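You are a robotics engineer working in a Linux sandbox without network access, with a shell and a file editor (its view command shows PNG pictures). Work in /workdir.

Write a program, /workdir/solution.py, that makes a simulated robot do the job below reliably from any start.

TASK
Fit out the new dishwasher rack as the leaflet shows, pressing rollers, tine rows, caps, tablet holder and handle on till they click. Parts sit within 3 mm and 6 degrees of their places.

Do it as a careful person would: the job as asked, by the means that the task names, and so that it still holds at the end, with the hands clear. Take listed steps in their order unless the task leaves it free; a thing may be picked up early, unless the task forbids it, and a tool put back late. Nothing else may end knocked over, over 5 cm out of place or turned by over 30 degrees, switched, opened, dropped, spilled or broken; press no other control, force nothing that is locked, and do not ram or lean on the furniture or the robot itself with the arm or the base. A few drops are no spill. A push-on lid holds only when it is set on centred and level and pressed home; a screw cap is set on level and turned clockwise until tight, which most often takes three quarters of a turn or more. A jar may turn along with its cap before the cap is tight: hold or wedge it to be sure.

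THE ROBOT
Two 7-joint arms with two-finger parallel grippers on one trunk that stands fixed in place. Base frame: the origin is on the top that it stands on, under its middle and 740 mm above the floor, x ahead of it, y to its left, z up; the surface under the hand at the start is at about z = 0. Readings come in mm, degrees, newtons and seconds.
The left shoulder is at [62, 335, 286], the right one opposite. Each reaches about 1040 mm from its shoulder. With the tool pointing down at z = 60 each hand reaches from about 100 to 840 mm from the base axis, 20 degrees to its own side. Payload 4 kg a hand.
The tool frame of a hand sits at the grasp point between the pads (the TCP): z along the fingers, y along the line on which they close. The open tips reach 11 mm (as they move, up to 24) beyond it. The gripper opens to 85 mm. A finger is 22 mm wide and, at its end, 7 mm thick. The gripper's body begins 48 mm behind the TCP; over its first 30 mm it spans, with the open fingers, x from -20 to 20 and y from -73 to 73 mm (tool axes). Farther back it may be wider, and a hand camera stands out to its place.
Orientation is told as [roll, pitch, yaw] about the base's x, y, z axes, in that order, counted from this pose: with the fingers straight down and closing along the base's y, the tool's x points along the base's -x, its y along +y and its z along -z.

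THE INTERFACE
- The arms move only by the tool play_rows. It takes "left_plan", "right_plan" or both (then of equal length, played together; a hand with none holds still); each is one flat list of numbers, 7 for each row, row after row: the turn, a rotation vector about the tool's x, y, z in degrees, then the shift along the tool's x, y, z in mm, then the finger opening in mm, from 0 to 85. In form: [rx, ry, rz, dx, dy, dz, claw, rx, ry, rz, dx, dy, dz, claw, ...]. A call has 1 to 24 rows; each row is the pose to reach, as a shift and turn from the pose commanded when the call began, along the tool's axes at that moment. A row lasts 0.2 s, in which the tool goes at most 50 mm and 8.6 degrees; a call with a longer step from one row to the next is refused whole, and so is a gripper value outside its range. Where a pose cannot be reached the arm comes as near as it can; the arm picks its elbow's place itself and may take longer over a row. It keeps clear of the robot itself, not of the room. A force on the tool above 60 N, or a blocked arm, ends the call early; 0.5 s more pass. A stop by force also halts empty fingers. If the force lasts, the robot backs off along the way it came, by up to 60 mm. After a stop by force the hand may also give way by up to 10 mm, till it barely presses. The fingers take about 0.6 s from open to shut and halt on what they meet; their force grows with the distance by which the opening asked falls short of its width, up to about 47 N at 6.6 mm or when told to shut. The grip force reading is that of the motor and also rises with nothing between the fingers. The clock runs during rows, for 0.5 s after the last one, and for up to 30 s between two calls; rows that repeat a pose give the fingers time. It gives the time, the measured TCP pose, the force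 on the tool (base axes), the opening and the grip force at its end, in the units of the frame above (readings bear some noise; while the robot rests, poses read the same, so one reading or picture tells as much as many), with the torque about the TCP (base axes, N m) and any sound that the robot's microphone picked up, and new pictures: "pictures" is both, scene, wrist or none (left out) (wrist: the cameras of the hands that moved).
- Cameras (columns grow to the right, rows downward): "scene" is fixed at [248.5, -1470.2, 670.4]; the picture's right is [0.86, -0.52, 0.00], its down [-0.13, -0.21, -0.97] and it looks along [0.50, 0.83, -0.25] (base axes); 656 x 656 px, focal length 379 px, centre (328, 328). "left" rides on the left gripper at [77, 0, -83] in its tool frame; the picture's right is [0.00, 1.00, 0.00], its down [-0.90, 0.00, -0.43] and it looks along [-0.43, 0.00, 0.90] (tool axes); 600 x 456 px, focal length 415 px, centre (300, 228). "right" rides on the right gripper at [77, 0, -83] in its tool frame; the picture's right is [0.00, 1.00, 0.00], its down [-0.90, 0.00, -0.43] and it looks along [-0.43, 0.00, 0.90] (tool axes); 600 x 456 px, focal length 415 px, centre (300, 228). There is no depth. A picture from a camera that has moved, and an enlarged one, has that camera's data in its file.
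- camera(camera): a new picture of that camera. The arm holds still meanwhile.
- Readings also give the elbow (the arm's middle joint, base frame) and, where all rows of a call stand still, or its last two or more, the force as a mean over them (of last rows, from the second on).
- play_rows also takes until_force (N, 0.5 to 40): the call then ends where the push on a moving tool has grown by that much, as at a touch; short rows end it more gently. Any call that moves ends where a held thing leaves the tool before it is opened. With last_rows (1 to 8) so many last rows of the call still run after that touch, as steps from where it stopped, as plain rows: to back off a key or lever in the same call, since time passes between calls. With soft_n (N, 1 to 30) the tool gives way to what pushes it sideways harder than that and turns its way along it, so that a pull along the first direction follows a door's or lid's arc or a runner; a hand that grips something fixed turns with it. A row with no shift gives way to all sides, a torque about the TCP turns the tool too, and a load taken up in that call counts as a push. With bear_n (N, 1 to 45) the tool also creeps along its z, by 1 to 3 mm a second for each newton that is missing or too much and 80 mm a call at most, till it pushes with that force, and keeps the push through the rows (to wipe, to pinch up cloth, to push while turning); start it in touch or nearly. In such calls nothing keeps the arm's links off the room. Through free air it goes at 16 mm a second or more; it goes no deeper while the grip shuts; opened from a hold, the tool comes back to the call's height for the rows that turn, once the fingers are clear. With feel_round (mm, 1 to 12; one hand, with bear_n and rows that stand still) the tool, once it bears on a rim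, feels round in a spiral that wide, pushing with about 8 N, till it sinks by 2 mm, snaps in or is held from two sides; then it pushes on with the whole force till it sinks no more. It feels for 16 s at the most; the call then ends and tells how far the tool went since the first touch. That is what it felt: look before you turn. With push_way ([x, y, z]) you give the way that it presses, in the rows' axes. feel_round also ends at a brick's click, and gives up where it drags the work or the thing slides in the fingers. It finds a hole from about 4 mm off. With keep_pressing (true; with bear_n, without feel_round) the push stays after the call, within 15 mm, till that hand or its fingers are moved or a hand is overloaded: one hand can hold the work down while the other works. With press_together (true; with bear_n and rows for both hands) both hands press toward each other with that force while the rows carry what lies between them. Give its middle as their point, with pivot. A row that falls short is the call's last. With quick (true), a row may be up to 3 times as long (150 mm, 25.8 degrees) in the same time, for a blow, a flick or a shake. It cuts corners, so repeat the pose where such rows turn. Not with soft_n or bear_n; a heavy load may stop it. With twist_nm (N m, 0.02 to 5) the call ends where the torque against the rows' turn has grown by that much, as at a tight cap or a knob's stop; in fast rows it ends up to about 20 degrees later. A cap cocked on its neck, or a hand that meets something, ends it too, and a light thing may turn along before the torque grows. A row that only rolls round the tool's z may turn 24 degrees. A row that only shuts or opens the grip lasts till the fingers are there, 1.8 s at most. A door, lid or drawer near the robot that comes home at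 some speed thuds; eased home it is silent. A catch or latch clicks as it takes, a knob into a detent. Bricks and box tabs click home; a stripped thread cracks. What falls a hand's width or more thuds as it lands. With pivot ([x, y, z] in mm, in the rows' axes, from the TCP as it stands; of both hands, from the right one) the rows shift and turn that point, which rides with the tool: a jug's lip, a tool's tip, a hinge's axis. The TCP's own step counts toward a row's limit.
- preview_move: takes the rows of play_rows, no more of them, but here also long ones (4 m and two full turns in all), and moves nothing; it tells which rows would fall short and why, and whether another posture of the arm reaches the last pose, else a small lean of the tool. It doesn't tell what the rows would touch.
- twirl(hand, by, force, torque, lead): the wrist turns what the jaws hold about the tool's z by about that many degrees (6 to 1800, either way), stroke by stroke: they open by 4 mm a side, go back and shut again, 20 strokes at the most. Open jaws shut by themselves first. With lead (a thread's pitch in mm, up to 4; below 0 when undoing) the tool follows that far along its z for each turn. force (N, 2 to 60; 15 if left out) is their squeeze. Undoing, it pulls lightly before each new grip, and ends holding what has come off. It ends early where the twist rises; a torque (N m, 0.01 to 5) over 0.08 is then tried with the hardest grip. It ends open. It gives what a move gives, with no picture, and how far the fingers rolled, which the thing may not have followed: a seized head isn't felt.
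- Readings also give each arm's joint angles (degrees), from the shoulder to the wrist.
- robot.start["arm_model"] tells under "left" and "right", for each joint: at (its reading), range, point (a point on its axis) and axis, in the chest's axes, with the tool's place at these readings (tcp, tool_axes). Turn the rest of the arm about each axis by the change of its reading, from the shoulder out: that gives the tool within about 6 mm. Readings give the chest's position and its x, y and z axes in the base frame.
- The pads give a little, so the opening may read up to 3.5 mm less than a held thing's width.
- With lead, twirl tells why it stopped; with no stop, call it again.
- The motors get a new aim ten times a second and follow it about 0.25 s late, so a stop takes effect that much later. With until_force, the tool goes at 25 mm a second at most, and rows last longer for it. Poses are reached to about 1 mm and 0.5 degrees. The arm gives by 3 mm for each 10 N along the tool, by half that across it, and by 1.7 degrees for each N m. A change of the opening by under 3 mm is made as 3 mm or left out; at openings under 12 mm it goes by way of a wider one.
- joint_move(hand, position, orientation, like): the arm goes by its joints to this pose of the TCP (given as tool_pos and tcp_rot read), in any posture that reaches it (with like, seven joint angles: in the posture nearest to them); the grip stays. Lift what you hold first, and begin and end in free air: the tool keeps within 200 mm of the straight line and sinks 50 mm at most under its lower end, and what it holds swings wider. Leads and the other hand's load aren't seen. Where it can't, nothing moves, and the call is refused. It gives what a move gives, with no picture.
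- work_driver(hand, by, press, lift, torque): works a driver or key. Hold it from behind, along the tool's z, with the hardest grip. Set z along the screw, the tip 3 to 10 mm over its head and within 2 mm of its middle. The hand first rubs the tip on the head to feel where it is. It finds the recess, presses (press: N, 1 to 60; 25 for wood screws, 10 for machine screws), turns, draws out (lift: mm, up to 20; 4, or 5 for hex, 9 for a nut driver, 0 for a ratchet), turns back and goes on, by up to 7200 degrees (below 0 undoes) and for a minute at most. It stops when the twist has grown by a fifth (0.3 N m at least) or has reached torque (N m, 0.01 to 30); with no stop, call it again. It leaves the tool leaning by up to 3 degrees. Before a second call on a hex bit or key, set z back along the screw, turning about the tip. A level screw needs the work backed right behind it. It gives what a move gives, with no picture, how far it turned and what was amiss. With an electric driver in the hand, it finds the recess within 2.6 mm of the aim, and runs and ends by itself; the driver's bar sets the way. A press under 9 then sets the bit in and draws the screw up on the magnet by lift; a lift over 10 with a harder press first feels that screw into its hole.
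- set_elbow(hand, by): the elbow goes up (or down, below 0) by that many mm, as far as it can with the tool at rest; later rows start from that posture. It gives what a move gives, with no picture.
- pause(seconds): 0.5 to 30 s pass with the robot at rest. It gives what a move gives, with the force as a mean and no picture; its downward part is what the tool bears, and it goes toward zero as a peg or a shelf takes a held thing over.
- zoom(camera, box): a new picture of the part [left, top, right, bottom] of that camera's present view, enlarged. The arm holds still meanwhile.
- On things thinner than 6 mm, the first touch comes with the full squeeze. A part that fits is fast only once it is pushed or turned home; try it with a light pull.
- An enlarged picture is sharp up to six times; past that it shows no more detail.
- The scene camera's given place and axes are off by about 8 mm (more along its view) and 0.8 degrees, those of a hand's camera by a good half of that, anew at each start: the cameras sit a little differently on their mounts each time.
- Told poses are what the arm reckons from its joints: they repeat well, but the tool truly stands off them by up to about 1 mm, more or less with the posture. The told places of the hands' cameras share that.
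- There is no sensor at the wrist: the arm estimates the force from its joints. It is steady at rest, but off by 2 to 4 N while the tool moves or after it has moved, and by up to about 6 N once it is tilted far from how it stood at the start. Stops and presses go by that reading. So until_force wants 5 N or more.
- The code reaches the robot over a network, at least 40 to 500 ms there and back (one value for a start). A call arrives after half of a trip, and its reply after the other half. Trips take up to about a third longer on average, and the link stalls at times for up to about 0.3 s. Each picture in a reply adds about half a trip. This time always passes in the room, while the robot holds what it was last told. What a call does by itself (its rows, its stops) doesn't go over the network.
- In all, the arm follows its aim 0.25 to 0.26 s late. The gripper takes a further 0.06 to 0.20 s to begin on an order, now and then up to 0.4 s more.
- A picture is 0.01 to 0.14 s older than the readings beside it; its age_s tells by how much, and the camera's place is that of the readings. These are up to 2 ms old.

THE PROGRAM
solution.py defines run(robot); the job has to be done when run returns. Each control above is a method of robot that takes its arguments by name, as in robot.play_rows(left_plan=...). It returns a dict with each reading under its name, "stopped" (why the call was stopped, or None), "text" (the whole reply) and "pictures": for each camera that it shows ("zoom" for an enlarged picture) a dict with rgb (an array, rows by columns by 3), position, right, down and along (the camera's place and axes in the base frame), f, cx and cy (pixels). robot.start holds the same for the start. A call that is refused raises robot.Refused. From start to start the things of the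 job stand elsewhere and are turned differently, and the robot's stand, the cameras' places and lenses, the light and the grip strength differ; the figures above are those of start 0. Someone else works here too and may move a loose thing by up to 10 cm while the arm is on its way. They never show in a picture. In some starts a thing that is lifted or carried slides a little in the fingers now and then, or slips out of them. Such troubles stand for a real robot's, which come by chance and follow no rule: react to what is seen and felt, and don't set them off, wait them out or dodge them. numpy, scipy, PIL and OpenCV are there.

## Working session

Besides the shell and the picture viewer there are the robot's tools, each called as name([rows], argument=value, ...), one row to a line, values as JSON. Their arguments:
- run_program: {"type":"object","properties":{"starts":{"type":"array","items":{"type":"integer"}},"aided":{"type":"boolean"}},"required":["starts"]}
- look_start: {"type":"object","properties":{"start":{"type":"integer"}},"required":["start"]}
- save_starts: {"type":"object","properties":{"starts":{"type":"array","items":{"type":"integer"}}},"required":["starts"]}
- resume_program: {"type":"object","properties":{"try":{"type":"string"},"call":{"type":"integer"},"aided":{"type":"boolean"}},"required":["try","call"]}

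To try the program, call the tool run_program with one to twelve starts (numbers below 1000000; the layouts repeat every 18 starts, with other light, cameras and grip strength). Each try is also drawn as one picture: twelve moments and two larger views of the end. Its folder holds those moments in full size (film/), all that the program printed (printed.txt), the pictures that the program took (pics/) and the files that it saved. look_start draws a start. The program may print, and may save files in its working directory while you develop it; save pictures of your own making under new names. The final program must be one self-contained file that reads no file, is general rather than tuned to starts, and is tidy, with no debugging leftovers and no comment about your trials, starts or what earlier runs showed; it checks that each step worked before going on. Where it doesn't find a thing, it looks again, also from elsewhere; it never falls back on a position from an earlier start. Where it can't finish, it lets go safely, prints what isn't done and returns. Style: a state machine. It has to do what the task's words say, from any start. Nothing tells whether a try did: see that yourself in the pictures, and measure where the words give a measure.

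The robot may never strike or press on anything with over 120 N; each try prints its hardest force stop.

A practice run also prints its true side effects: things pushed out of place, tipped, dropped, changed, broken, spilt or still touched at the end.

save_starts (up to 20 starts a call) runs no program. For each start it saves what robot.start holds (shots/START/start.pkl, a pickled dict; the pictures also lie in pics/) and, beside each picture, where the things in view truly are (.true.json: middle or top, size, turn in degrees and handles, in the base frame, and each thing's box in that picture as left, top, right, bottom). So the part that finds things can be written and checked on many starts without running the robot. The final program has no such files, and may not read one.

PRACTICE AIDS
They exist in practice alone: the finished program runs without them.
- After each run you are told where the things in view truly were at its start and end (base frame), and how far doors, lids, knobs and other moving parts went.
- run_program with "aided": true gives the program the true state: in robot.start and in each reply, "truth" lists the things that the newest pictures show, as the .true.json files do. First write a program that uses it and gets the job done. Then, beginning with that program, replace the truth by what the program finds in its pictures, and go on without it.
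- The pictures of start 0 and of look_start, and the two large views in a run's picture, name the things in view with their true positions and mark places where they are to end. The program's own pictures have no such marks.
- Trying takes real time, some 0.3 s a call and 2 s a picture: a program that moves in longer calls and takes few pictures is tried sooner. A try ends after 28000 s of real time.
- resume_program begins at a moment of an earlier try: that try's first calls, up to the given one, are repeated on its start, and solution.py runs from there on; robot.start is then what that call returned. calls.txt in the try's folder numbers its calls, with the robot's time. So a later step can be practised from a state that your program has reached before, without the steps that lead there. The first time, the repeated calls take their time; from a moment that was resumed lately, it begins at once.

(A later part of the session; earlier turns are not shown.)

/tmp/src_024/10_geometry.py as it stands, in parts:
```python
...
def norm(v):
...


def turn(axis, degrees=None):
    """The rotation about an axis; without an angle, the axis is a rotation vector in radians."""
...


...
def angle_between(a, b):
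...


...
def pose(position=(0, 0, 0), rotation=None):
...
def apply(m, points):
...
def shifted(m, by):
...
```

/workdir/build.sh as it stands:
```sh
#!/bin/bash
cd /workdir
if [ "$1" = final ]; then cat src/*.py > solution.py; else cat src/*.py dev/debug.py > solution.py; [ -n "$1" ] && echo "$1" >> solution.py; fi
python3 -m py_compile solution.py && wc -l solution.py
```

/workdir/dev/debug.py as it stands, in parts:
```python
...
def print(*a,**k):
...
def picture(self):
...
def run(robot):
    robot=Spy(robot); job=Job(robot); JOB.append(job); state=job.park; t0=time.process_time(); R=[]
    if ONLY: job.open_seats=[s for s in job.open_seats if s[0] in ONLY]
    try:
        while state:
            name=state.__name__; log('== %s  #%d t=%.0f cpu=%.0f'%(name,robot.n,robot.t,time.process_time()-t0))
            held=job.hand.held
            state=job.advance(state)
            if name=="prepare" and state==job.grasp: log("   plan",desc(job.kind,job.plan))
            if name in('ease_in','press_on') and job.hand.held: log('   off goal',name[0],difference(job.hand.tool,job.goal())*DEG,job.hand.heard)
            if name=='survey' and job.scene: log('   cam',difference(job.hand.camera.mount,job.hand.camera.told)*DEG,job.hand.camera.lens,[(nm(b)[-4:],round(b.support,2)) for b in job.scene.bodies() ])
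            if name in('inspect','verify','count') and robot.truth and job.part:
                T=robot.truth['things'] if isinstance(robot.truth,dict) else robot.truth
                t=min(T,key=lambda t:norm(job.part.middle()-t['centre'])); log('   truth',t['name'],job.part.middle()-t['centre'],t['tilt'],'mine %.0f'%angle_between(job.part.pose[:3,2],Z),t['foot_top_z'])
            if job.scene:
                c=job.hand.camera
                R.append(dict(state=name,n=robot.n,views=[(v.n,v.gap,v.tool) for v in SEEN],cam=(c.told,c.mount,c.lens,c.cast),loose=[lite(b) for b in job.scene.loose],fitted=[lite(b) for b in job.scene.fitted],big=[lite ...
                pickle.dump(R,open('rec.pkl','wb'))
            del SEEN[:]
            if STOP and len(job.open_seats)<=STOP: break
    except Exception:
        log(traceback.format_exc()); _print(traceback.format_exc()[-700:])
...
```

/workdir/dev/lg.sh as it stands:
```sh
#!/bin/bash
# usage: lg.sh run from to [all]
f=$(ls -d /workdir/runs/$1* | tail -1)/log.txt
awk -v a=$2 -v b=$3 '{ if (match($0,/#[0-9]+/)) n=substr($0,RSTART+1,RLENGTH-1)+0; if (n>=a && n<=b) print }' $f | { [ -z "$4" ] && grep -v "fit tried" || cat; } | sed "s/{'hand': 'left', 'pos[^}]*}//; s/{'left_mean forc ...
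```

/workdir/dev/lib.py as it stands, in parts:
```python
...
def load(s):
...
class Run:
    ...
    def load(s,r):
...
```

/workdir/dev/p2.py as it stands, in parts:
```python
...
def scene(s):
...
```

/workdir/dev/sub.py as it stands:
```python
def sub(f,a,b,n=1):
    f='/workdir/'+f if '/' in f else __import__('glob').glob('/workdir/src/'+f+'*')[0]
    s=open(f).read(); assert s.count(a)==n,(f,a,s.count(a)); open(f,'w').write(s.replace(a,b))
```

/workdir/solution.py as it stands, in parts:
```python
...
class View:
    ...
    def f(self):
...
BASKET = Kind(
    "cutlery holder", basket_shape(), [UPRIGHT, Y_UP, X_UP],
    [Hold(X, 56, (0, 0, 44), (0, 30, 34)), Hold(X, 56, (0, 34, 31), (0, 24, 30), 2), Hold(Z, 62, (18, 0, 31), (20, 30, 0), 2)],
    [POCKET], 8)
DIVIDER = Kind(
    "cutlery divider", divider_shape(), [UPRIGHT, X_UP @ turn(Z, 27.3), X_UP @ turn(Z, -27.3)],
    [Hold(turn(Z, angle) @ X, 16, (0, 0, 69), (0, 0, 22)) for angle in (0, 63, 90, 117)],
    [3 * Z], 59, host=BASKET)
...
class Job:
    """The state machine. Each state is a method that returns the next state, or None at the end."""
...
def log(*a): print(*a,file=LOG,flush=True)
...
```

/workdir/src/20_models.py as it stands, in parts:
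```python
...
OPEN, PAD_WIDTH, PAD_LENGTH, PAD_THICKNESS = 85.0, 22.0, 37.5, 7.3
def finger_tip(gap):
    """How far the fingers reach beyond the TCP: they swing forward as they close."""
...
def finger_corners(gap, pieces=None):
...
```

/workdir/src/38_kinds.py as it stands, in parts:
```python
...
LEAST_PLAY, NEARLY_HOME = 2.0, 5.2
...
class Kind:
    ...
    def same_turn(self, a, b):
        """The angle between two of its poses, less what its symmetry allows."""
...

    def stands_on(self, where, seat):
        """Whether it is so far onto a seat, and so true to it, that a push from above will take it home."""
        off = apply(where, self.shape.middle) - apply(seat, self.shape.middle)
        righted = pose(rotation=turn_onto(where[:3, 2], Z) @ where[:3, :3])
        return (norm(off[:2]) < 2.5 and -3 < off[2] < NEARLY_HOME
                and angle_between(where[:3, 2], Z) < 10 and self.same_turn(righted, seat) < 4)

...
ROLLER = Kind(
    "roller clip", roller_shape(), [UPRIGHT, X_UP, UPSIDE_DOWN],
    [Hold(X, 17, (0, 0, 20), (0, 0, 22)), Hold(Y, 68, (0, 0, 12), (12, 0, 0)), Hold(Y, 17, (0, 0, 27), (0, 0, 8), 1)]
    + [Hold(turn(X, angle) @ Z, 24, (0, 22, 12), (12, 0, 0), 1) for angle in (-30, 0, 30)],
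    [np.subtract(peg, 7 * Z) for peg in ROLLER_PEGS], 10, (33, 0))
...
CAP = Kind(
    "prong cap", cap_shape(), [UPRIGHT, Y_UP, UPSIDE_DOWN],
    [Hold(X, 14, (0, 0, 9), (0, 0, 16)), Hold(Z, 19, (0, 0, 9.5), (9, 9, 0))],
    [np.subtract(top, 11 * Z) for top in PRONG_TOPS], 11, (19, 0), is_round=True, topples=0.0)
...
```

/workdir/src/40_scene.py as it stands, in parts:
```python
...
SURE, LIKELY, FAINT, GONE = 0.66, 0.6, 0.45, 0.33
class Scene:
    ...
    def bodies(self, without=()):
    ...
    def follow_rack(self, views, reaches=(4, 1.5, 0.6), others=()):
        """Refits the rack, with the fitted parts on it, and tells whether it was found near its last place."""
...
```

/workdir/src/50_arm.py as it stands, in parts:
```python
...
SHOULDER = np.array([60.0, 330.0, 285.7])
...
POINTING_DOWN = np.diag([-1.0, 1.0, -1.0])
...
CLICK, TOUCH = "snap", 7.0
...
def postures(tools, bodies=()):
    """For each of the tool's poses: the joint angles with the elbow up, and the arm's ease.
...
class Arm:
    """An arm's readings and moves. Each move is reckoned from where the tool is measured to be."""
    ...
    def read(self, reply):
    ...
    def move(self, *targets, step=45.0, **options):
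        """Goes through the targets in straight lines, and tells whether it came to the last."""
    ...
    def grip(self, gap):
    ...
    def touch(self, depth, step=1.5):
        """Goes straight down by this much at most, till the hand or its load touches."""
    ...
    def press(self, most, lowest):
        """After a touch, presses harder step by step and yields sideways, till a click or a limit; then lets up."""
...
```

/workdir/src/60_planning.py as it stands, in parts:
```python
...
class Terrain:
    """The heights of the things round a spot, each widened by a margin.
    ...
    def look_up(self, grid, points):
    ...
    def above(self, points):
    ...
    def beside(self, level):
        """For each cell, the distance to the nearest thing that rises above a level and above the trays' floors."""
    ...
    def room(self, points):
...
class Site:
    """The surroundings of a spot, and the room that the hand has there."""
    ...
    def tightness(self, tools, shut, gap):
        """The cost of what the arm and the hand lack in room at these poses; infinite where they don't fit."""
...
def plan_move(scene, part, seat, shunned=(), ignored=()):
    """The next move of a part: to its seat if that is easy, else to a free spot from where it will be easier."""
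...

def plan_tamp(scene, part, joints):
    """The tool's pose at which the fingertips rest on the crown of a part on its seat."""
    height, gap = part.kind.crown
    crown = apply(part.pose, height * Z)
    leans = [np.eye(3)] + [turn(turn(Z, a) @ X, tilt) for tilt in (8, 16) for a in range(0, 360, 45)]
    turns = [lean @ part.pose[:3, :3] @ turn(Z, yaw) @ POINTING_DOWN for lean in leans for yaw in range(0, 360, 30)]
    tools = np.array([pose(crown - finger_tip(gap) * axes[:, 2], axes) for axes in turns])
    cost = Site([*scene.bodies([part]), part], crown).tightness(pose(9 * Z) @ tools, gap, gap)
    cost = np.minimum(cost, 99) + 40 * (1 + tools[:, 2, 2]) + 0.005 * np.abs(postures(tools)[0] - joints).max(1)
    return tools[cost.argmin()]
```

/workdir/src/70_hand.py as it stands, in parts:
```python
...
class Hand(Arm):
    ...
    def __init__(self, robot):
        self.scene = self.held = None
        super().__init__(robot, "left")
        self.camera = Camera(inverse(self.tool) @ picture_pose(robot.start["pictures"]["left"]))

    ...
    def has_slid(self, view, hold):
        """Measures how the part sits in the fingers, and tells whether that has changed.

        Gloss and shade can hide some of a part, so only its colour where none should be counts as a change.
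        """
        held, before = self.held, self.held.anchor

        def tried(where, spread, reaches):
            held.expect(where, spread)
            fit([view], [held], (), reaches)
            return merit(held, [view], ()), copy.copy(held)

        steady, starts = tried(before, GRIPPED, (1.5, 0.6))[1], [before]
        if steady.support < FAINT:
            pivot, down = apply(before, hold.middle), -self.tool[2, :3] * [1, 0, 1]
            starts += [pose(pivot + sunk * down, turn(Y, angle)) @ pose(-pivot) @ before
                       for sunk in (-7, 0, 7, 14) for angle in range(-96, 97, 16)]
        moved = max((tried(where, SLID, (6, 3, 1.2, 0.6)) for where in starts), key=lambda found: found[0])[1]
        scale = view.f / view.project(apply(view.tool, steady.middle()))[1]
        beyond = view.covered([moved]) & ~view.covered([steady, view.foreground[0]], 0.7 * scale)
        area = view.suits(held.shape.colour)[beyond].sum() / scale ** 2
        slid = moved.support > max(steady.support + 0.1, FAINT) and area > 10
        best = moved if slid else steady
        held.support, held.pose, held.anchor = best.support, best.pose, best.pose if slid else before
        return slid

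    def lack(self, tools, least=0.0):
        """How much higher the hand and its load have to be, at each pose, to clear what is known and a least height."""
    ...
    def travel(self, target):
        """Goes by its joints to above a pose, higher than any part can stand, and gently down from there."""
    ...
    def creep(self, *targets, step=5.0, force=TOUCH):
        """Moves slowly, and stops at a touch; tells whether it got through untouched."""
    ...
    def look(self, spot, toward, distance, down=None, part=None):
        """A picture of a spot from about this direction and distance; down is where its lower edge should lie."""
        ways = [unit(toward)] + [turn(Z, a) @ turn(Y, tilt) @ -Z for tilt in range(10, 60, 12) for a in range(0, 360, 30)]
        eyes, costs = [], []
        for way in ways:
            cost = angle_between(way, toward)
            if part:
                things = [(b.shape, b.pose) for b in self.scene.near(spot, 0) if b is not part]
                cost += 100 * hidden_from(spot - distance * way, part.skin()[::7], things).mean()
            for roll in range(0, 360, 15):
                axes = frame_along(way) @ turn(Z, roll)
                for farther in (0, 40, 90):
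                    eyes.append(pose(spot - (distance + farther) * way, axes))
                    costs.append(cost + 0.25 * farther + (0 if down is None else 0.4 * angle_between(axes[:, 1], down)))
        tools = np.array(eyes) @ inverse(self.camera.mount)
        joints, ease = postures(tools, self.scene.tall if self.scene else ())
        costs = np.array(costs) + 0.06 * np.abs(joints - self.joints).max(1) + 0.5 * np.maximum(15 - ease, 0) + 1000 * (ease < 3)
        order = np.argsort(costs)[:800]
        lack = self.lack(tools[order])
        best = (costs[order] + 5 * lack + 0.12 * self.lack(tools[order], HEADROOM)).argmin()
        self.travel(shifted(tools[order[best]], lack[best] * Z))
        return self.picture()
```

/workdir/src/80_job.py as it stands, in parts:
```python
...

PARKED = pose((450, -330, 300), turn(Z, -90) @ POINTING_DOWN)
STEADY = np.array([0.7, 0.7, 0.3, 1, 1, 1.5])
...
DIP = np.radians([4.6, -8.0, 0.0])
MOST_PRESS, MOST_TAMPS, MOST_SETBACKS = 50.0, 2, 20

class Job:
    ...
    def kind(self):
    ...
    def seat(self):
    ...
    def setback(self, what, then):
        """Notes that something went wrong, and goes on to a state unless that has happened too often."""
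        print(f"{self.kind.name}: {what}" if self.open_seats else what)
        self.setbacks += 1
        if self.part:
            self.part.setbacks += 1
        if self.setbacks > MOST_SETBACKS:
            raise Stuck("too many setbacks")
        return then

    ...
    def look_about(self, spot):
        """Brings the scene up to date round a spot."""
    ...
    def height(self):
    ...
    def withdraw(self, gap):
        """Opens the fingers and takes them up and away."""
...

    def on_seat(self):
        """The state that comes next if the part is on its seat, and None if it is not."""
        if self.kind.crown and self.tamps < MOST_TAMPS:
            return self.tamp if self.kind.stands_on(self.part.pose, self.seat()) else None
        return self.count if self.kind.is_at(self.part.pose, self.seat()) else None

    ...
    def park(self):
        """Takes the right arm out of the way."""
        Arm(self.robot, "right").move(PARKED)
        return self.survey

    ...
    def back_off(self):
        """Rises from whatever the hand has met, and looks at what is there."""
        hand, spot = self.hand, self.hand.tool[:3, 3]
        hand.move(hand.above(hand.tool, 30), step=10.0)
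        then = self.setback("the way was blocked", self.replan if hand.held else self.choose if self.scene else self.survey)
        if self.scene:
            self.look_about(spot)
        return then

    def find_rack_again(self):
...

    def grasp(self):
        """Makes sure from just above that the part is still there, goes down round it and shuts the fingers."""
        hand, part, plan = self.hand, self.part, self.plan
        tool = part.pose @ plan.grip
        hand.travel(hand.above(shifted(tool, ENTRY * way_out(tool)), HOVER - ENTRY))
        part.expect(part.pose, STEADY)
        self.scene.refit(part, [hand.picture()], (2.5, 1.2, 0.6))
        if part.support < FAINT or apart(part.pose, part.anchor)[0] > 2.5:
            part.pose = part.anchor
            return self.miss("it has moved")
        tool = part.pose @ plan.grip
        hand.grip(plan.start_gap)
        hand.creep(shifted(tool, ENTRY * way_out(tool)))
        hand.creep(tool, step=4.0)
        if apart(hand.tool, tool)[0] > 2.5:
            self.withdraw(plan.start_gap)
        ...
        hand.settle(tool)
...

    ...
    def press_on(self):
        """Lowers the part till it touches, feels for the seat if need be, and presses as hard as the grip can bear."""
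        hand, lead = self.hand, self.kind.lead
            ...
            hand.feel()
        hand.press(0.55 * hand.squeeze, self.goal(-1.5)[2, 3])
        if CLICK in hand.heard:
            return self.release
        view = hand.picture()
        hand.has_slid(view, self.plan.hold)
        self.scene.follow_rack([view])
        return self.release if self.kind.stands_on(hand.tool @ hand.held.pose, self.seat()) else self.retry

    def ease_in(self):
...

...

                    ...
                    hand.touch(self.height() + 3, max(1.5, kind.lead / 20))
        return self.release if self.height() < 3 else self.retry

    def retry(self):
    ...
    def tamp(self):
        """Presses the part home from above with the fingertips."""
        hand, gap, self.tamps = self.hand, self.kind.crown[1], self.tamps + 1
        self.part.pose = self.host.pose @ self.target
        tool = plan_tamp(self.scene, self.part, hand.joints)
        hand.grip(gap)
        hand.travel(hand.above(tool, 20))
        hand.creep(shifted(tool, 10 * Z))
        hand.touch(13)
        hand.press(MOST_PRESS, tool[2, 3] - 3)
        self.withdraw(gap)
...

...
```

View /tmp/s.png

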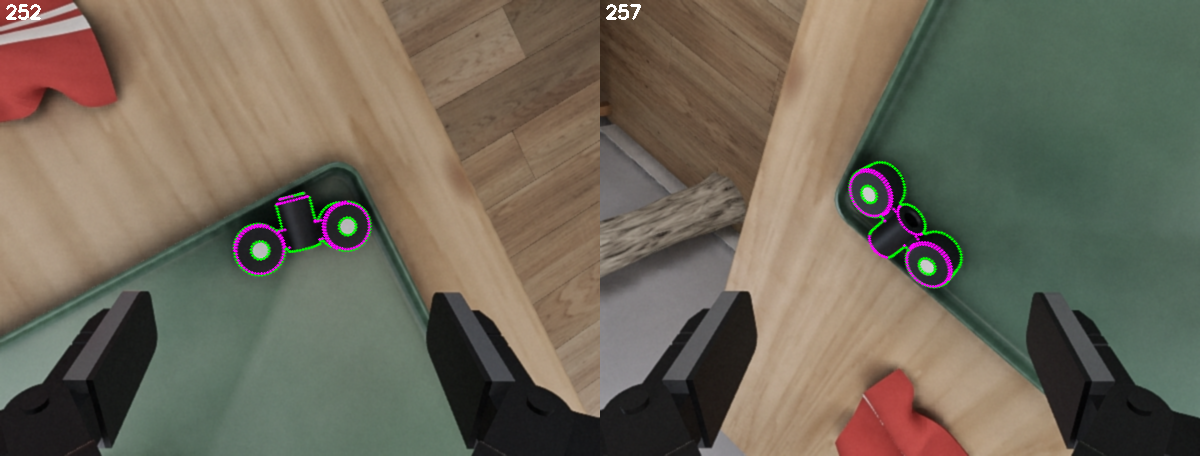

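```bash
cd /workdir; cat > /tmp/e4.py <<'EOF'
exec(open('dev/sub.py').read())
s=open('src/60_planning.py').read()
a=s.index("def plan_tamp(")
s=s[:a]+'''def plan_touch(scene, part, spot, gap, most_tilt, joints):
    """The tool's pose at which the fingertips rest on a spot on top of a part, and whether the hand has room there."""
    tools = []
    for yaw, tilt in itertools.product(range(0, 360, 15), range(-most_tilt, most_tilt + 1, 8)):
        axes = turn(Z, yaw) @ turn(Y, tilt) @ POINTING_DOWN
        tools.append(pose(spot - axes @ (-np.sign(tilt) * (PAD_WIDTH / 2 - 2), 0, finger_tip(gap)), axes))
    tools = np.array(tools)
    cost = Site([*scene.bodies([part]), part], spot).tightness(pose(6 * Z) @ tools, gap, gap)
    best = (np.minimum(cost, 99) + 40 * (1 + tools[:, 2, 2]) + 0.005 * np.abs(postures(tools)[0] - joints).max(1)).argmin()
    return tools[best], np.isfinite(cost[best])


def plan_drag(scene, part):
    """The spot on top of a part by which it can be dragged, and the shift that takes it to where it has more room."""
    skin, middle = part.skin(), part.middle()
    terrain = Terrain(scene.bodies([part]), middle, 140, 1.0)
    free = np.minimum(terrain.beside(skin[:, 2].min() + 2), 30)

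    def gain(shift):
        rooms = [terrain.look_up(free, skin + share * shift) for share in (0.25, 0.5, 0.75, 1)]
        return rooms[-1].mean() - 100 * sum((room < 1).mean() for room in rooms) - 0.1 * norm(middle + shift - SHOULDER)

    shifts = [turn(Z, yaw) @ X * length for yaw in range(0, 360, 15) for length in (15, 35)]
    return skin[(skin[:, 2] - 0.7 * np.linalg.norm((skin - middle)[:, :2], axis=1)).argmax()], max(shifts, key=gain)
'''
open('src/60_planning.py','w').write(s)
sub('80','''        tool = plan_tamp(self.scene, self.part, hand.joints)
        hand.grip(gap)
        hand.travel(hand.above(tool, 20))
        hand.creep(shifted(tool, 10 * Z))
        hand.touch(13)
        hand.press(''','''        tool = plan_touch(self.scene, self.part, apply(self.part.pose, height * Z), gap, 16, hand.joints)[0]
        self.touch_top(tool, gap)
        hand.press(''')
sub('80','''        hand, gap, self.tamps = self.hand, self.kind.crown[1], self.tamps + 1''','''        hand, (height, gap), self.tamps = self.hand, self.kind.crown, self.tamps + 1''')
sub('80','''    def on_seat(self):''','''    def touch_top(self, tool, gap):
        """Brings the fingertips down on a part, which they should meet at about this pose."""
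        self.hand.grip(gap)
        self.hand.travel(self.hand.above(tool, 20))
        self.hand.creep(shifted(tool, 10 * Z))
        self.hand.touch(14)

    def on_seat(self):''')
sub('80','''            self.part.setbacks += 1
            return self.setback("no way to take it was found", self.choose)
''','''            return self.setback("no way to take it was found", self.drag)
''')
sub('80','''    def grasp(self):''','''    def drag(self):
        """Drags a part that the fingers cannot get round to where they have more room."""
        spot, shift = plan_drag(self.scene, self.part)
        tool, has_room = plan_touch(self.scene, self.part, spot, 0, 48, self.hand.joints)
        if not has_room:
            self.part.setbacks += 1
            return self.look_round
        self.touch_top(tool, 0)
        self.hand.creep(shifted(self.hand.tool, shift - 0.7 * Z), force=12.0)
        self.part.pose = shifted(self.part.pose, (self.hand.tool - tool)[:3, 3] * [1, 1, 0])
        self.withdraw(0)
        return self.look_round

    def grasp(self):''')
sub('80','PARKED = pose((450, -330, 300)','PARKED = pose((380, -620, 300)')
sub('80','''        Arm(self.robot, "right").move(PARKED)''','''        Arm(self.robot, "right").move(shifted(PARKED, (70, 290, 0)), PARKED)''')
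sub('80','hand.press(0.55 * hand.squeeze,','hand.press(min(LIGHT_PRESS, 0.5 * hand.squeeze),')
sub('80','and presses as hard as the grip can bear."""','and presses lightly, so that it stays put in the grip."""')
sub('80','MOST_PRESS, MOST_TAMPS, MOST_SETBACKS = 50.0, 2, 20','LIGHT_PRESS, MOST_PRESS, MOST_TAMPS, MOST_SETBACKS = 15.0, 50.0, 2, 20')
sub('80','self.kind.stands_on(hand.tool @ hand.held.pose, self.seat())','self.kind.stands_on(hand.tool @ hand.held.pose, self.seat(), 2.2)')
sub('38','''    def stands_on(self, where, seat):''','''    def stands_on(self, where, seat, slack=1.0):''')
sub('38','''        return (norm(off[:2]) < 2.5 and -3 < off[2] < NEARLY_HOME
                and angle_between(where[:3, 2], Z) < 10 and self.same_turn(righted, seat) < 4)''','''        return (norm(off[:2]) < 2.5 * slack and -3 < off[2] < NEARLY_HOME
                and angle_between(where[:3, 2], Z) < 8 * slack and self.same_turn(righted, seat) < 4 * slack)''')
sub('70','''        self.scene = self.held = None
''','''        self.scene, self.held, self.aims = None, None, []
''')
sub('70','''        order = np.argsort(costs)[:800]
''','''        costs += sum(60 * (np.abs(tools - aim)[:, :3] < [0.4, 0.4, 0.4, 60]).all((1, 2)) for aim in self.aims)
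        order = np.argsort(costs)[:800]
''')
sub('70','''        self.travel(shifted(tools[order[best]], lack[best] * Z))
        return''','''        self.aims.append(tools[order[best]])
        self.travel(shifted(self.aims[-1], lack[best] * Z))
        self.aims.pop()
        return''')
sub('70','''is where its lower edge should lie."""''','''is where its lower edge should lie.

        A viewpoint that was not reached stays among the aims, and is avoided from then on.
        """''')
sub('80','''        then = self.setback("the way was blocked", self.replan if hand.held else self.choose if self.scene else self.survey)
        if self.scene:
            self.look_about(spot)
        return then
''','''        self.setback("the way was blocked", None)
        if not self.scene:
            return self.survey
        self.look_about(spot)
        if hand.held:
            return self.replan if self.part.setbacks % 2 else self.put_aside
        self.shunned += [self.plan.grip] if self.plan else []
        return self.choose
''')
EOF
python3 /tmp/e4.py; python3 - <<'EOF'
exec(open('/workdir/dev/lib.py').read())
run=Run('026_start5'); V,S,part,held=run.load(257)
spot,shift=plan_drag(S,part); print(spot,shift,part.middle())
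t,ok=plan_touch(S,part,spot,0,48,np.zeros(7)); print(t.round(2),ok, apply(t,finger_corners(0,2)).round(1)[np.argsort(apply(t,finger_corners(0,2))[:,2])[:4]])
part.pose=shifted(part.pose,shift); p=plan_move(S,part,S.rack.pose@ROLLER.seats[3]); print(p and p.cost)
EOF
```

```text
[895.29 537.43  21.47] [-35.   0.   0.] [896.59 536.9   13.04]
[[  0.82   0.26   0.51 890.78]
 [  0.22  -0.97   0.14 536.22]
 [  0.53   0.    -0.85  45.93]
 [  0.     0.     0.     1.  ]] True [[891.8 544.   20.4]
 [893.7 537.   20.4]
 [895.5 529.9  20.4]
 [893.7 537.   20.4]]
12.748411375359243
```

```bash
cd /workdir; cat > dev/x4.py <<'EOF'
ONLY=[BASKET,DIVIDER]
FLAG=[0]
_play=Arm.play
def play(self,poses,**o):
    _play(self,poses,**o)
    if FLAG[0]:
        self.robot.camera(camera='left'); T=self.robot.truth; T=T['things'] if isinstance(T,dict) else T
        T={t['name']:t for t in T}; r=T.get('wire rack frame'); j=JOB[0]; b=T.get(j.kind.name)
        if r and b:
            log('      TRUE rack',np.array(r['centre']),r.get('turn'),r['tilt'],'part',np.array(b['centre']),b.get('turn'),b['tilt'],b['foot_top_z'],'mine-true',apply(self.tool@self.held.pose,j.kind.shape.middle)-b['centre'] if self.held else '')
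Arm.play=play
def flagged(f):
    @functools.wraps(f)
    def g(self):
        FLAG[0]=1
        try: return f(self)
        finally: FLAG[0]=0
    return g
Job.ease_in=flagged(Job.ease_in); Job.retry=flagged(Job.retry)
EOF
./build.sh STOP=0; cat dev/x4.py >> solution.py; python3 -c "
import json;T=json.load(open('shots/0/pics/000_scene.true.json'));print(T if isinstance(T,list) and 0 else (T['things'] if isinstance(T,dict) else T)[0])"
```

```text
2265 solution.py
{'name': 'wire rack frame', 'centre': [461.0, 394.0, 44.0], 'size': [320.0, 220.0, 88.0], 'yaw': 46.0, 'tilt': 0, 'foot_top_z': [0.0, 88.0], 'box': [126, 350, 200, 387]}
```

```bash
cd /workdir; sed -i "s/\.get('turn')/.get('yaw')/g" dev/x4.py; ./build.sh STOP=0; cat dev/x4.py >> solution.py
```

```text
2265 solution.py
```

run_program(starts=[16,12,1,4,8,10], aided=true)

```text
start 16: the program ran to its end; ended at 238 s after 132 calls; force stops 0; side effects: none; picture: runs/027_start16/film.png
truly, at the start (base frame, mm): wire rack frame middle [494.0, 360.0, 44.0], turned -134.0 degrees; cutlery holder middle [663.0, 529.0, 35.0], turned 45.0 degrees; cutlery divider middle [722.0, 589.0, 45.0], turned 45.0 degrees; tine row middle [371.0, -10.0, 30.0], turned 45.0 degrees; tine row middle [334.0, 26.0, 30.0], turned 45.0 degrees; tine row middle [298.0, 63.0, 30.0], turned 45.0 degrees; tine row middle [261.0, 100.0, 30.0], turned 45.0 degrees; rack handle middle [146.0, 204.0, 9.0], turned 12.0 degrees; roller clip middle [764.0, 410.0, 21.0], turned 45.0 degrees; roller clip middle [802.0, 449.0, 21.0], turned 45.0 degrees; roller clip middle [841.0, 488.0, 21.0], turned 45.0 degrees; roller clip middle [827.0, 690.0, 9.0], turned -146.0 degrees; prong cap middle [427.0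, 83.0, 11.0], turned 108.0 degrees; prong cap middle [324.0, 230.0, 11.0], turned -101.0 degrees; prong cap middle [298.0, 187.0, 11.0], turned 118.0 degrees; prong cap middle [385.0, 208.0, 7.0], turned 128.0 degrees
truly, at the end (base frame, mm): wire rack frame middle [494.0, 361.0, 44.0], turned -134.0 degrees; cutlery holder middle [458.0, 268.0, 41.0], turned -134.0 degrees; cutlery divider middle [458.0, 267.0, 55.0], turned 47.0 degrees; tine row middle [371.0, -10.0, 30.0], turned 45.0 degrees; tine row middle [334.0, 26.0, 30.0], turned 45.0 degrees; tine row middle [298.0, 63.0, 30.0], turned 45.0 degrees; tine row middle [261.0, 100.0, 30.0], turned 45.0 degrees; rack handle middle [146.0, 204.0, 9.0], turned 12.0 degrees; roller clip middle [764.0, 410.0, 21.0], turned 45.0 degrees; roller clip middle [802.0, 449.0, 21.0], turned 45.0 degrees; roller clip middle [841.0, 488.0, 21.0], turned 45.0 degrees; roller clip middle [827.0, 690.0, 9.0], turned -146.0 degrees; prong cap middle [324.0, 230.0, 11.0], turned -101.0 degrees; prong cap middle [385.0, 208.0, 7.0], turned 128.0 degrees; tablet holder middle [966.0, 557.0, 14.0], turned 78.0 degrees; leaflet middle [277.0, 576.0, 133.0], turned 48.0 degrees
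fitted a cutlery holder
fitted a cutlery divider
the rack is fitted out

start 12: the program ran to its end; ended at 318 s after 182 calls; force stops 0; side effects: none; picture: runs/027_start12/film.png
truly, at the start (base frame, mm): wire rack frame middle [530.0, 338.0, 44.0], turned 115.0 degrees; cutlery holder middle [663.0, 529.0, 35.0], turned 45.0 degrees; cutlery divider middle [722.0, 589.0, 45.0], turned 45.0 degrees; tine row middle [391.0, -19.0, 30.0], turned 47.0 degrees; tine row middle [353.0, 17.0, 30.0], turned 47.0 degrees; tine row middle [119.0, 173.0, 9.0], turned 40.0 degrees; tine row middle [319.0, 59.0, 12.0], turned -144.0 degrees; rack handle middle [245.0, 114.0, 13.0], turned 42.0 degrees; roller clip middle [764.0, 410.0, 21.0], turned 45.0 degrees; roller clip middle [802.0, 449.0, 21.0], turned 45.0 degrees; roller clip middle [841.0, 488.0, 21.0], turned 45.0 degrees; roller clip middle [901.0, 558.0, 21.0], turned 120.0 degrees; prong cap middle [483.0, 93.0, 11.0], turned -50.0 degrees; prong cap middle [415.0, 132.0, 11.0], turned 108.0 degrees; prong cap middle [279.0, 304.0, 7.0], turned -116.0 degrees; prong cap middle [373.0, 134.0, 11.0], turned 0.0 degrees
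truly, at the end (base frame, mm): wire rack frame middle [533.0, 337.0, 44.0], turned 115.0 degrees; cutlery holder middle [460.0, 404.0, 41.0], turned -65.0 degrees; cutlery divider middle [459.0, 404.0, 55.0], turned 116.0 degrees; tine row middle [391.0, -19.0, 30.0], turned 47.0 degrees; tine row middle [353.0, 17.0, 30.0], turned 47.0 degrees; tine row middle [119.0, 173.0, 9.0], turned 40.0 degrees; tine row middle [319.0, 59.0, 12.0], turned -144.0 degrees; rack handle middle [245.0, 114.0, 13.0], turned 42.0 degrees; roller clip middle [764.0, 410.0, 21.0], turned 45.0 degrees; roller clip middle [802.0, 449.0, 21.0], turned 45.0 degrees; roller clip middle [841.0, 488.0, 21.0], turned 45.0 degrees; roller clip middle [901.0, 558.0, 21.0], turned 120.0 degrees; tablet holder middle [776.0, 655.0, 18.0], turned -140.0 degrees; parts tray middle [327.0, 82.0, 6.0], turned 47.0 degrees; leaflet middle [251.0, 571.0, 133.0], turned 44.0 degrees
cutlery holder: it slipped out
cutlery holder: it did not go on its seat
fitted a cutlery holder
fitted a cutlery divider
the rack is fitted out

start 1: the program ran to its end; ended at 244 s after 128 calls; force stops 0; side effects: none; picture: runs/027_start1/film.png
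truly, at the start (base frame, mm): wire rack frame middle [493.0, 372.0, 44.0], turned 45.0 degrees; cutlery holder middle [663.0, 529.0, 35.0], turned 45.0 degrees; cutlery divider middle [723.0, 588.0, 45.0], turned 45.0 degrees; tine row middle [371.0, -11.0, 30.0], turned 45.0 degrees; tine row middle [334.0, 26.0, 30.0], turned 45.0 degrees; tine row middle [298.0, 63.0, 30.0], turned 45.0 degrees; tine row middle [273.0, 97.0, 12.0], turned -142.0 degrees; rack handle middle [122.0, 189.0, 9.0], turned 59.0 degrees; roller clip middle [764.0, 410.0, 21.0], turned 45.0 degrees; roller clip middle [803.0, 449.0, 21.0], turned 45.0 degrees; roller clip middle [841.0, 488.0, 21.0], turned 45.0 degrees; roller clip middle [962.0, 540.0, 9.0], turned 46.0 degrees; prong cap middle [443.0, 117.0, 11.0], turned 162.0 degrees; prong cap middle [350.0, 241.0, 7.0], turned 29.0 degrees; prong cap middle [420.0, 84.0, 11.0], turned -109.0 degrees; prong cap middle [340.0, 196.0, 11.0], turned 39.0 degrees
truly, at the end (base frame, mm): wire rack frame middle [492.0, 372.0, 44.0], turned 45.0 degrees; cutlery holder middle [530.0, 464.0, 41.0], turned 45.0 degrees; cutlery divider middle [529.0, 465.0, 55.0], turned 46.0 degrees; tine row middle [334.0, 26.0, 30.0], turned 45.0 degrees; tine row middle [298.0, 63.0, 30.0], turned 45.0 degrees; tine row middle [273.0, 97.0, 12.0], turned -142.0 degrees; rack handle middle [122.0, 189.0, 9.0], turned 59.0 degrees; roller clip middle [764.0, 410.0, 21.0], turned 45.0 degrees; roller clip middle [803.0, 449.0, 21.0], turned 45.0 degrees; roller clip middle [841.0, 488.0, 21.0], turned 45.0 degrees; roller clip middle [962.0, 540.0, 9.0], turned 46.0 degrees; prong cap middle [443.0, 117.0, 11.0], turned 162.0 degrees; prong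 cap middle [350.0, 241.0, 7.0], turned 29.0 degrees; prong cap middle [295.0, 258.0, 11.0], turned 127.0 degrees; tablet holder middle [748.0, 652.0, 18.0], turned -125.0 degrees; leaflet middle [300.0, 556.0, 133.0], turned 35.0 degrees
fitted a cutlery holder
fitted a cutlery divider
the rack is fitted out

start 4: the program ran to its end; ended at 276 s after 133 calls; force stops 0; side effects: none; picture: runs/027_start4/film.png
truly, at the start (base frame, mm): wire rack frame middle [517.0, 381.0, 44.0], turned 126.0 degrees; cutlery holder middle [667.0, 516.0, 35.0], turned 45.0 degrees; cutlery divider middle [727.0, 575.0, 45.0], turned 45.0 degrees; tine row middle [371.0, -11.0, 30.0], turned 45.0 degrees; tine row middle [334.0, 26.0, 30.0], turned 45.0 degrees; tine row middle [298.0, 63.0, 30.0], turned 45.0 degrees; tine row middle [237.0, 124.0, 12.0], turned 108.0 degrees; rack handle middle [339.0, 293.0, 9.0], turned -43.0 degrees; roller clip middle [767.0, 397.0, 21.0], turned 45.0 degrees; roller clip middle [806.0, 436.0, 21.0], turned 45.0 degrees; roller clip middle [845.0, 475.0, 21.0], turned 45.0 degrees; roller clip middle [884.0, 513.0, 21.0], turned 45.0 degrees; prong cap middle [467.0, 95.0, 11.0], turned -48.0 degrees; prong cap middle [318.0, 185.0, 11.0], turned -108.0 degrees; prong cap middle [482.0, 72.0, 11.0], turned -144.0 degrees; prong cap middle [415.0, 140.0, 11.0], turned -11.0 degrees
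truly, at the end (base frame, mm): wire rack frame middle [518.0, 381.0, 44.0], turned 126.0 degrees; cutlery holder middle [433.0, 432.0, 41.0], turned -54.0 degrees; cutlery divider middle [433.0, 431.0, 55.0], turned 124.0 degrees; tine row middle [371.0, -11.0, 30.0], turned 45.0 degrees; tine row middle [334.0, 26.0, 30.0], turned 45.0 degrees; tine row middle [298.0, 63.0, 30.0], turned 45.0 degrees; tine row middle [237.0, 124.0, 12.0], turned 108.0 degrees; rack handle middle [339.0, 293.0, 9.0], turned -43.0 degrees; roller clip middle [767.0, 397.0, 21.0], turned 45.0 degrees; roller clip middle [806.0, 436.0, 21.0], turned 45.0 degrees; roller clip middle [845.0, 475.0, 21.0], turned 45.0 degrees; roller clip middle [884.0, 513.0, 21.0], turned 45.0 degrees; tablet holder middle [972.0, 542.0, 14.0], turned 79.0 degrees; leaflet middle [246.0, 570.0, 133.0], turned 42.0 degrees; parts tray middle [311.0, 92.0, 6.0], turned 45.0 degrees
fitted a cutlery holder
fitted a cutlery divider
the rack is fitted out

start 8: the program ran to its end; ended at 259 s after 124 calls; force stops 0; side effects: none; picture: runs/027_start8/film.png
truly, at the start (base frame, mm): wire rack frame middle [529.0, 311.0, 44.0], turned 124.0 degrees; cutlery holder middle [630.0, 514.0, 35.0], turned 49.0 degrees; cutlery divider middle [685.0, 577.0, 45.0], turned 49.0 degrees; tine row middle [366.0, 1.0, 30.0], turned 49.0 degrees; tine row middle [327.0, 35.0, 30.0], turned 49.0 degrees; tine row middle [287.0, 69.0, 30.0], turned 49.0 degrees; tine row middle [248.0, 103.0, 30.0], turned 49.0 degrees; rack handle middle [224.0, 138.0, 13.0], turned -119.0 degrees; roller clip middle [738.0, 402.0, 21.0], turned 49.0 degrees; roller clip middle [774.0, 443.0,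 21.0], turned 49.0 degrees; roller clip middle [810.0, 485.0, 21.0], turned 49.0 degrees; roller clip middle [805.0, 707.0, 9.0], turned -109.0 degrees; prong cap middle [455.0, 107.0, 11.0], turned 151.0 degrees; prong cap middle [277.0, 189.0, 11.0], turned -106.0 degrees; prong cap middle [373.0, 175.0, 11.0], turned 6.0 degrees; prong cap middle [290.0, 232.0, 11.0], turned -61.0 degrees
truly, at the end (base frame, mm): wire rack frame middle [529.0, 312.0, 44.0], turned 124.0 degrees; cutlery holder middle [447.0, 366.0, 41.0], turned -56.0 degrees; cutlery divider middle [447.0, 366.0, 55.0], turned 124.0 degrees; tine row middle [366.0, 1.0, 30.0], turned 49.0 degrees; tine row middle [327.0, 35.0, 30.0], turned 49.0 degrees; tine row middle [287.0, 69.0, 30.0], turned 49.0 degrees; tine row middle [248.0, 103.0, 30.0], turned 49.0 degrees; rack handle middle [224.0, 138.0, 13.0], turned -119.0 degrees; roller clip middle [738.0, 402.0, 21.0], turned 49.0 degrees; roller clip middle [774.0, 443.0, 21.0], turned 49.0 degrees; roller clip middle [810.0, 485.0, 21.0], turned 49.0 degrees; roller clip middle [805.0, 707.0, 9.0], turned -109.0 degrees; prong cap middle [455.0, 107.0, 11.0], turned 151.0 degrees; tablet holder middle [864.0, 503.0, 18.0], turned -30.0 degrees; parts tray middle [299.0, 99.0, 6.0], turned 49.0 degrees; leaflet middle [275.0, 576.0, 133.0], turned 44.0 degrees
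fitted a cutlery holder
fitted a cutlery divider
the rack is fitted out

start 10: the program ran to its end; ended at 250 s after 125 calls; force stops 0; side effects: none; picture: runs/027_start10/film.png
truly, at the start (base frame, mm): wire rack frame middle [501.0, 337.0, 44.0], turned 49.0 degrees; cutlery holder middle [657.0, 528.0, 35.0], turned 46.0 degrees; cutlery divider middle [715.0, 589.0, 45.0], turned 46.0 degrees; tine row middle [371.0, -10.0, 30.0], turned 45.0 degrees; tine row middle [334.0, 26.0, 30.0], turned 45.0 degrees; tine row middle [298.0, 63.0, 30.0], turned 45.0 degrees; tine row middle [261.0, 100.0, 30.0], turned 45.0 degrees; rack handle middle [198.0, 127.0, 15.0], turned 45.0 degrees; roller clip middle [759.0, 411.0, 21.0], turned 46.0 degrees; roller clip middle [797.0, 451.0, 21.0], turned 46.0 degrees; roller clip middle [836.0, 490.0, 21.0], turned 46.0 degrees; roller clip middle [921.0, 595.0, 9.0], turned -102.0 degrees; prong cap middle [374.0, 141.0, 11.0], turned -139.0 degrees; prong cap middle [302.0, 196.0, 11.0], turned -101.0 degrees; prong cap middle [342.0, 154.0, 11.0], turned -31.0 degrees; prong cap middle [319.0, 240.0, 11.0], turned -154.0 degrees
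truly, at the end (base frame, mm): wire rack frame middle [500.0, 335.0, 44.0], turned 48.0 degrees; cutlery holder middle [533.0, 429.0, 41.0], turned 48.0 degrees; cutlery divider middle [534.0, 430.0, 55.0], turned 48.0 degrees; tine row middle [371.0, -10.0, 30.0], turned 45.0 degrees; tine row middle [334.0, 26.0, 30.0], turned 45.0 degrees; tine row middle [298.0, 63.0, 30.0], turned 45.0 degrees; tine row middle [261.0, 100.0, 30.0], turned 45.0 degrees; rack handle middle [198.0, 127.0, 15.0], turned 45.0 degrees; roller clip middle [759.0, 411.0, 21.0], turned 46.0 degrees; roller clip middle [797.0, 451.0, 21.0], turned 46.0 degrees; roller clip middle [836.0, 490.0, 21.0], turned 46.0 degrees; roller clip middle [921.0, 595.0, 9.0], turned -102.0 degrees; prong cap middle [374.0, 141.0, 11.0], turned -139.0 degrees; prong cap middle [342.0, 154.0, 11.0], turned -31.0 degrees; prong cap middle [319.0, 240.0, 11.0], turned -154.0 degrees; tablet holder middle [860.0, 533.0, 18.0], turned 33.0 degrees
fitted a cutlery holder
fitted a cutlery divider
the rack is fitted out
```

```bash
cd /workdir; dev/lg.sh 027_start12 45 125 | grep -v "join\|camera" | sed 's/TRUE//; s/mine-true/d/' | cut -c1-150; for s in 16 1 4 8 10; do grep "off goal" runs/027_start$s/log.txt | tr '\n' ' '; echo; done
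```

```text
 #45 play n=1 p[663.9 528. 166.8] F[ 1.2 0.3 -0.1] w52.1/0 
 #46 play n=5 p[663.3 528. 192. ] F[ 1.8 1.7 -1.5] w52.1/0 
 #47 play n=3 p[664. 527.7 227. ] F[ 2.6 0.2 -1.3] w52.1/0 
 #48 play n=1 p[664. 527.7 226.9] F[ 2.5 0.1 -1.3] w85.2/0 
>>> cutlery holder: it slipped out
== look_round #48 t=114 cpu=21
 fit follow rack sup 0.84 n434 d[ 0.5 0.7 0.2 -0. -0. 0. ] at[531.3 337.1 44.2] 
 fit update cutlery divider sup 0.22 n214 d[-0.5 -0.3 -2.3 -0.5 1.9 5. ] at[723.9 588. 43.2] 
== choose #53 t=124 cpu=22
== inspect #53 t=124 cpu=22
 #60 play u7 n=6 p[599.5 503.6 126.3] F[0.7 2.3 0.6] w85.2/0 
 fit level cutlery holder sup 0.87 n257 d[ 0. 0. -0. 0. -0. 0.] at[667.7 554.5 35.8] 
 fit level cutlery holder sup 0.87 n256 d[ 0.1 0. 0.7 0. -0.1 -0. ] at[667.6 554.4 35.7] 
 truth cutlery holder [ 0.6 -0.6 0.7] 0 mine 0 [4.0, 66.0]
== prepare #61 t=140 cpu=24
 plan S0.0 h0 0d/0>0d/0 g64,64 part-in-tool [ 0. 0. 19.8] pick [667.6 554.4 68.6] place [457.3 403.9 74. ]
== grasp #61 t=140 cpu=24
 #62 play n=2 p[598.9 503. 151.7] F[ 0.3 1.9 -3.4] w85.2/0 
 fit grasp cutlery holder sup 0.97 n94 d[ 0.4 -0.1 -0.1 -1.3 -0.3 -0. ] at[667.8 555.1 35.6] 
 #67 play n=1 p[667.5 554.3 129.8] F[ 3.2 -1.2 0. ] w63.9/0 
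 #68 play u7 n=9 p[667.7 556.2 93.5] F[ 1.9 -0.3 1. ] w63.9/0 
 #69 play u7 n=8 p[667.4 554.9 68.4] F[1.3 0.7 0.9] w63.9/0 
 #70 play n=2 p[668.1 555.9 67.7] F[-1. 0.4 -0.3] w63.9/0 
 #71 play n=2 p[667.9 556.1 69. ] F[-0.9 1.1 -0.4] w63.9/0 
 #72 play n=1 p[667.7 556.2 68.5] F[-0.7 1.5 0.6] w56.1/19 
 #73 play u15 n=4 p[667.2 555.9 83.7] F[ 0.3 0.4 -3.2] w56.1/19 
== carry #73 t=161 cpu=24
 #74 play n=3 p[667.2 555.6 167. ] F[ 0.4 0.6 -0.6] w56.1/19 
 fit held cutlery holder sup 0.95 n84 d[-0.8 0.4 0.7 -0. 1.4 0.2] at[-1.6 0.3 33.5] 
 fit follow rack sup 0.90 n600 d[-0.1 0.1 0.4 -0.1 -0.2 0.1] at[531.1 337.3 44.4] 
== align #77 t=167 cpu=24
 #78 play u7 n=18 p[458.2 405.3 90.5] F[2.8 0.1 0.7] w56.1/19 
 fit held cutlery holder sup 0.91 n83 d[-0.4 0.1 0.1 0.2 1. 0.2] at[-1. 0.2 33. ] 
 fit follow rack sup 0.80 n317 d[-0. -0.3 0.5 -0.2 -0.1 0. ] at[531.1 337. 44.5] 
== ease_in #79 t=172 cpu=24
 #80 play n=5 p[464.6 401.1 92.5] F[ 0.4 0. -1. ] w56.1/18 
  rack [530. 338. 44.] 115.0 0 part [459. 404. 60.] -65.0 9 [22.0, 98.0] d [-0. -1. 0.]
 #82 play n=2 p[463.4 400.1 93.6] F[ 1.1 1.5 -0.5] w56.1/18 
  rack [530. 338. 44.] 115.0 0 part [458. 403. 61.] -65.0 9 [23.0, 99.0] d [-0.2 -1. 0.1]
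 #84 play n=2 p[463.4 400.2 93.3] F[ 0.7 1.1 -0.5] w56.1/18 
  rack [530. 338. 44.] 115.0 0 part [457. 403. 61.] -65.0 9 [23.0, 99.0] d [ 0.8 -1. -0.2]
 #86 play u7 n=7 p[462.9 399.8 84.9] F[ 2.3 -0.1 1.1] w56.1/18 
  rack [530. 338. 44.] 115.0 0 part [458. 403. 52.] -65.0 9 [14.0, 90.0] d [-0.7 -1. 0.4]
 #88 play n=5 p[467.7 398.7 84.8] F[-1. 1.5 1.3] w56.1/19 
  rack [530. 337. 44.] 115.0 0 part [462. 401. 52.] -65.0 9 [14.0, 91.0] d [-0.1 -0.4 0.4]
 #90 play u12 n=11 p[460.4 404.1 78.7] F[2.2 1.2 0.7] w56.1/22 
  rack [532. 337. 44.] 115.0 0 part [459. 404. 41.] -65.0 0 [10.0, 72.0] d [ 0.4 -1. 4.7]
 #92 play n=2 p[458.9 404.6 78.6] F[2.8 1.1 2.5] w56.1/22 
  rack [532. 337. 44.] 115.0 0 part [458. 404. 41.] -65.0 0 [10.0, 72.0] d [-0.3 -0.4 4.6]
 #94 play u7 n=7 p[458.7 404.5 78.5] F[2.8 1. 1.4] w56.1/22 TOUCH row 4
  rack [532. 337. 44.] 115.0 0 part [457. 404. 41.] -65.0 0 [10.0, 72.0] d [ 0.5 -0.5 4.5]
 #96 play u7 n=6 p[458.9 404.5 78.5] F[2.6 0.9 0.5] w56.1/22 TOUCH row 4
  rack [532. 337. 44.] 115.0 0 part [458. 404. 41.] -65.0 0 [10.0, 72.0] d [-0.3 -0.5 4.5]
 off goal e [ 0.7 -0.3 4.4 0.2 -0. -0.2] 
== retry #97 t=188 cpu=25
 #98 play n=11 p[458.9 404.9 172.4] F[ 1.3 -0.8 -2.3] w56.1/22 
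  rack [532. 337. 44.] 115.0 0 part [458. 405. 135.] -65.0 0 [104.0, 166.0] d [-0.3 -1.1 4.4]
>>> cutlery holder: it did not go on its seat
== replan #99 t=191 cpu=25
== carry #99 t=191 cpu=25
 fit held cutlery holder sup 0.92 n86 d[-0.6 0.2 4.3 0.1 1.1 0.3] at[-1.2 0.3 37.2] 
 fit follow rack sup 0.91 n596 d[ 1.7 -0.2 0.5 -0.1 -0.2 -0. ] at[532.7 336.7 44.5] 
== align #101 t=193 cpu=25
 #102 play u7 n=17 p[460.7 404.1 94.4] F[ 0.3 -1.3 0.9] w56.1/22 
 fit held cutlery holder sup 0.93 n84 d[-0.4 0.1 4. 0.3 1.1 0.3] at[-1. 0.2 36.8] 
 fit follow rack sup 0.82 n343 d[ 0. 0. 0.4 -0.2 -0.1 0. ] at[532.8 336.8 44.4] 
== ease_in #103 t=197 cpu=25
 #104 play n=5 p[465.3 400. 97.1] F[ 1.6 0.6 -1.6] w56.1/22 
  rack [532. 337. 44.] 115.0 0 part [459. 403. 60.] -65.0 9 [22.0, 99.0] d [ 0. -0.8 0.9]
 #106 play n=2 p[465.1 399.2 97.1] F[ 1.6 1.1 -1.6] w56.1/21 
  rack [532. 337. 44.] 115.0 0 part [459. 402. 60.] -65.0 9 [22.0, 99.0] d [-0.1 -0.6 0.9]
 #108 play n=2 p[465.5 399.9 96.6] F[ 1. 0.9 -1.7] w56.1/22 
  rack [532. 337. 44.] 115.0 0 part [459. 403. 60.] -65.0 9 [21.0, 98.0] d [ 0.3 -1.2 0.3]
 #110 play u7 n=7 p[466. 399.3 88.4] F[1.1 0.4 0.9] w56.1/22 
  rack [532. 337. 44.] 115.0 0 part [460. 403. 52.] -65.0 9 [13.0, 90.0] d [-0.2 -1.5 0.1]
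 #112 play n=5 p[469.6 398.2 89. ] F[-1.1 -0.4 -1. ] w56.1/22 
  rack [532. 337. 44.] 115.0 0 part [464. 401. 52.] -65.0 9 [14.0, 91.0] d [-0.6 -0.7 0.7]
 #114 play u12 n=11 p[462.2 404.3 82. ] F[ 1.1 -0.1 0.4] w56.1/21 
  rack [533. 337. 44.] 115.0 0 part [461. 404. 45.] -65.0 0 [14.0, 76.0] d [-0.1 -0.7 0.2]
 #116 play n=2 p[460.1 404.9 82.4] F[ 1.5 -0.1 -0.1] w56.1/21 
  rack [533. 337. 44.] 115.0 0 part [459. 404. 45.] -65.0 0 [14.0, 77.0] d [-0.2 -0.3 0.6]
 #118 play u7 n=7 p[459.8 404.7 78.6] F[ 0.8 -0.4 1.6] w56.1/22 TOUCH row 5
  rack [533. 337. 44.] 115.0 0 part [459. 404. 41.] -65.0 0 [10.0, 72.0] d [-0.4 -0.6 0.8]
 off goal e [-0.2 0.1 0.7 -0.1 -0.1 0.1] 
== release #119 t=212 cpu=26
 #120 play n=1 p[459.8 404.6 78.5] F[ 1. -0.5 1.2] w66.0/0 
 #121 play n=5 p[460.5 404.6 103.5] F[ 1.5 -0.3 -1.1] w66.0/0 
 #122 play n=3 p[458.9 404.4 138.5] F[1.1 0.3 0.1] w66.0/0 
 #123 play n=1 p[458.9 404.4 138.3] F[1.1 0.3 0. ] w85.2/0 
== verify #123 t=217 cpu=26
   off goal e [-0.1  0.4 -0.2  0.2 -0.  -0.1]     off goal e [ 0.3 -0.9  1.1 -0.3 -0.1  0.1]  
   off goal e [ 0.5 -0.1 -0.6  0.4  0.1  0. ]     off goal e [-0.6  0.3  0.8 -0.   0.3  0.2]  
   off goal e [-0.1 -0.3  0.1  0.5 -0.1  0. ]     off goal e [ 0.7  0.6  0.9 -0.3  0.   0.3]  
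   off goal e [ 0.4  0.1  0.3  0.2 -0.1 -0. ]     off goal e [ 0.5  0.5  1.6 -0.1  0.1  0. ]  
   off goal e [ 1.1 -1.   1.6  0.2  0.2 -0.1]     off goal e [ 0.5 -0.1  0.1  0.  -0.   0.2]  
```

```bash
cd /workdir; cat > /tmp/e5.py <<'EOF'
exec(open('dev/sub.py').read())
sub('80','''        if CLICK in hand.heard:
            return self.release
        view = hand.picture()
        hand.has_slid(view, self.plan.hold)
        self.scene.follow_rack([view])
        return self.release if self.kind.stands_on(hand.tool @ hand.held.pose, self.seat(), 2.2) else self.retry
''','''        return self.release if CLICK in hand.heard else self.judge
''')
sub('80','''        return self.release if self.height() < 3 else self.retry
''','''        return self.judge

    def judge(self):
        """Looks whether the part has gone far enough onto its seat to be let go."""
        hand, view = self.hand, self.hand.picture()
        hand.has_slid(view, self.plan.hold)
        self.scene.follow_rack([view])
        return self.release if self.kind.stands_on(hand.tool @ hand.held.pose, self.seat(), 2.2) else self.retry
''')
sub('38','''-3 < off[2] < NEARLY_HOME
''','''-3 < off[2] < (NEARLY_HOME if self.crown else 3.5)
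''')
sub('70','''        slid = moved.support > max(steady.support + 0.1, FAINT) and area > 10
''','''        gain = 0.1 if area > 10 else 1.0 if held.kind is CAP else 0.18
        slid = moved.support > max(steady.support + gain, FAINT)
''')
sub('70','''Gloss and shade can hide some of a part, so only its colour where none should be counts as a change.''','''Gloss and shade can hide some of a part, and much of a cap, so its colour where none should be counts most.''')
sub('dev/debug.py',"if name in('ease_in','press_on') and job.hand.held:","if (name=='judge' or name=='press_on' and state==job.release) and job.hand.held:")
EOF
python3 /tmp/e5.py; ./build.sh STOP=0
```

```text
2268 solution.py
```

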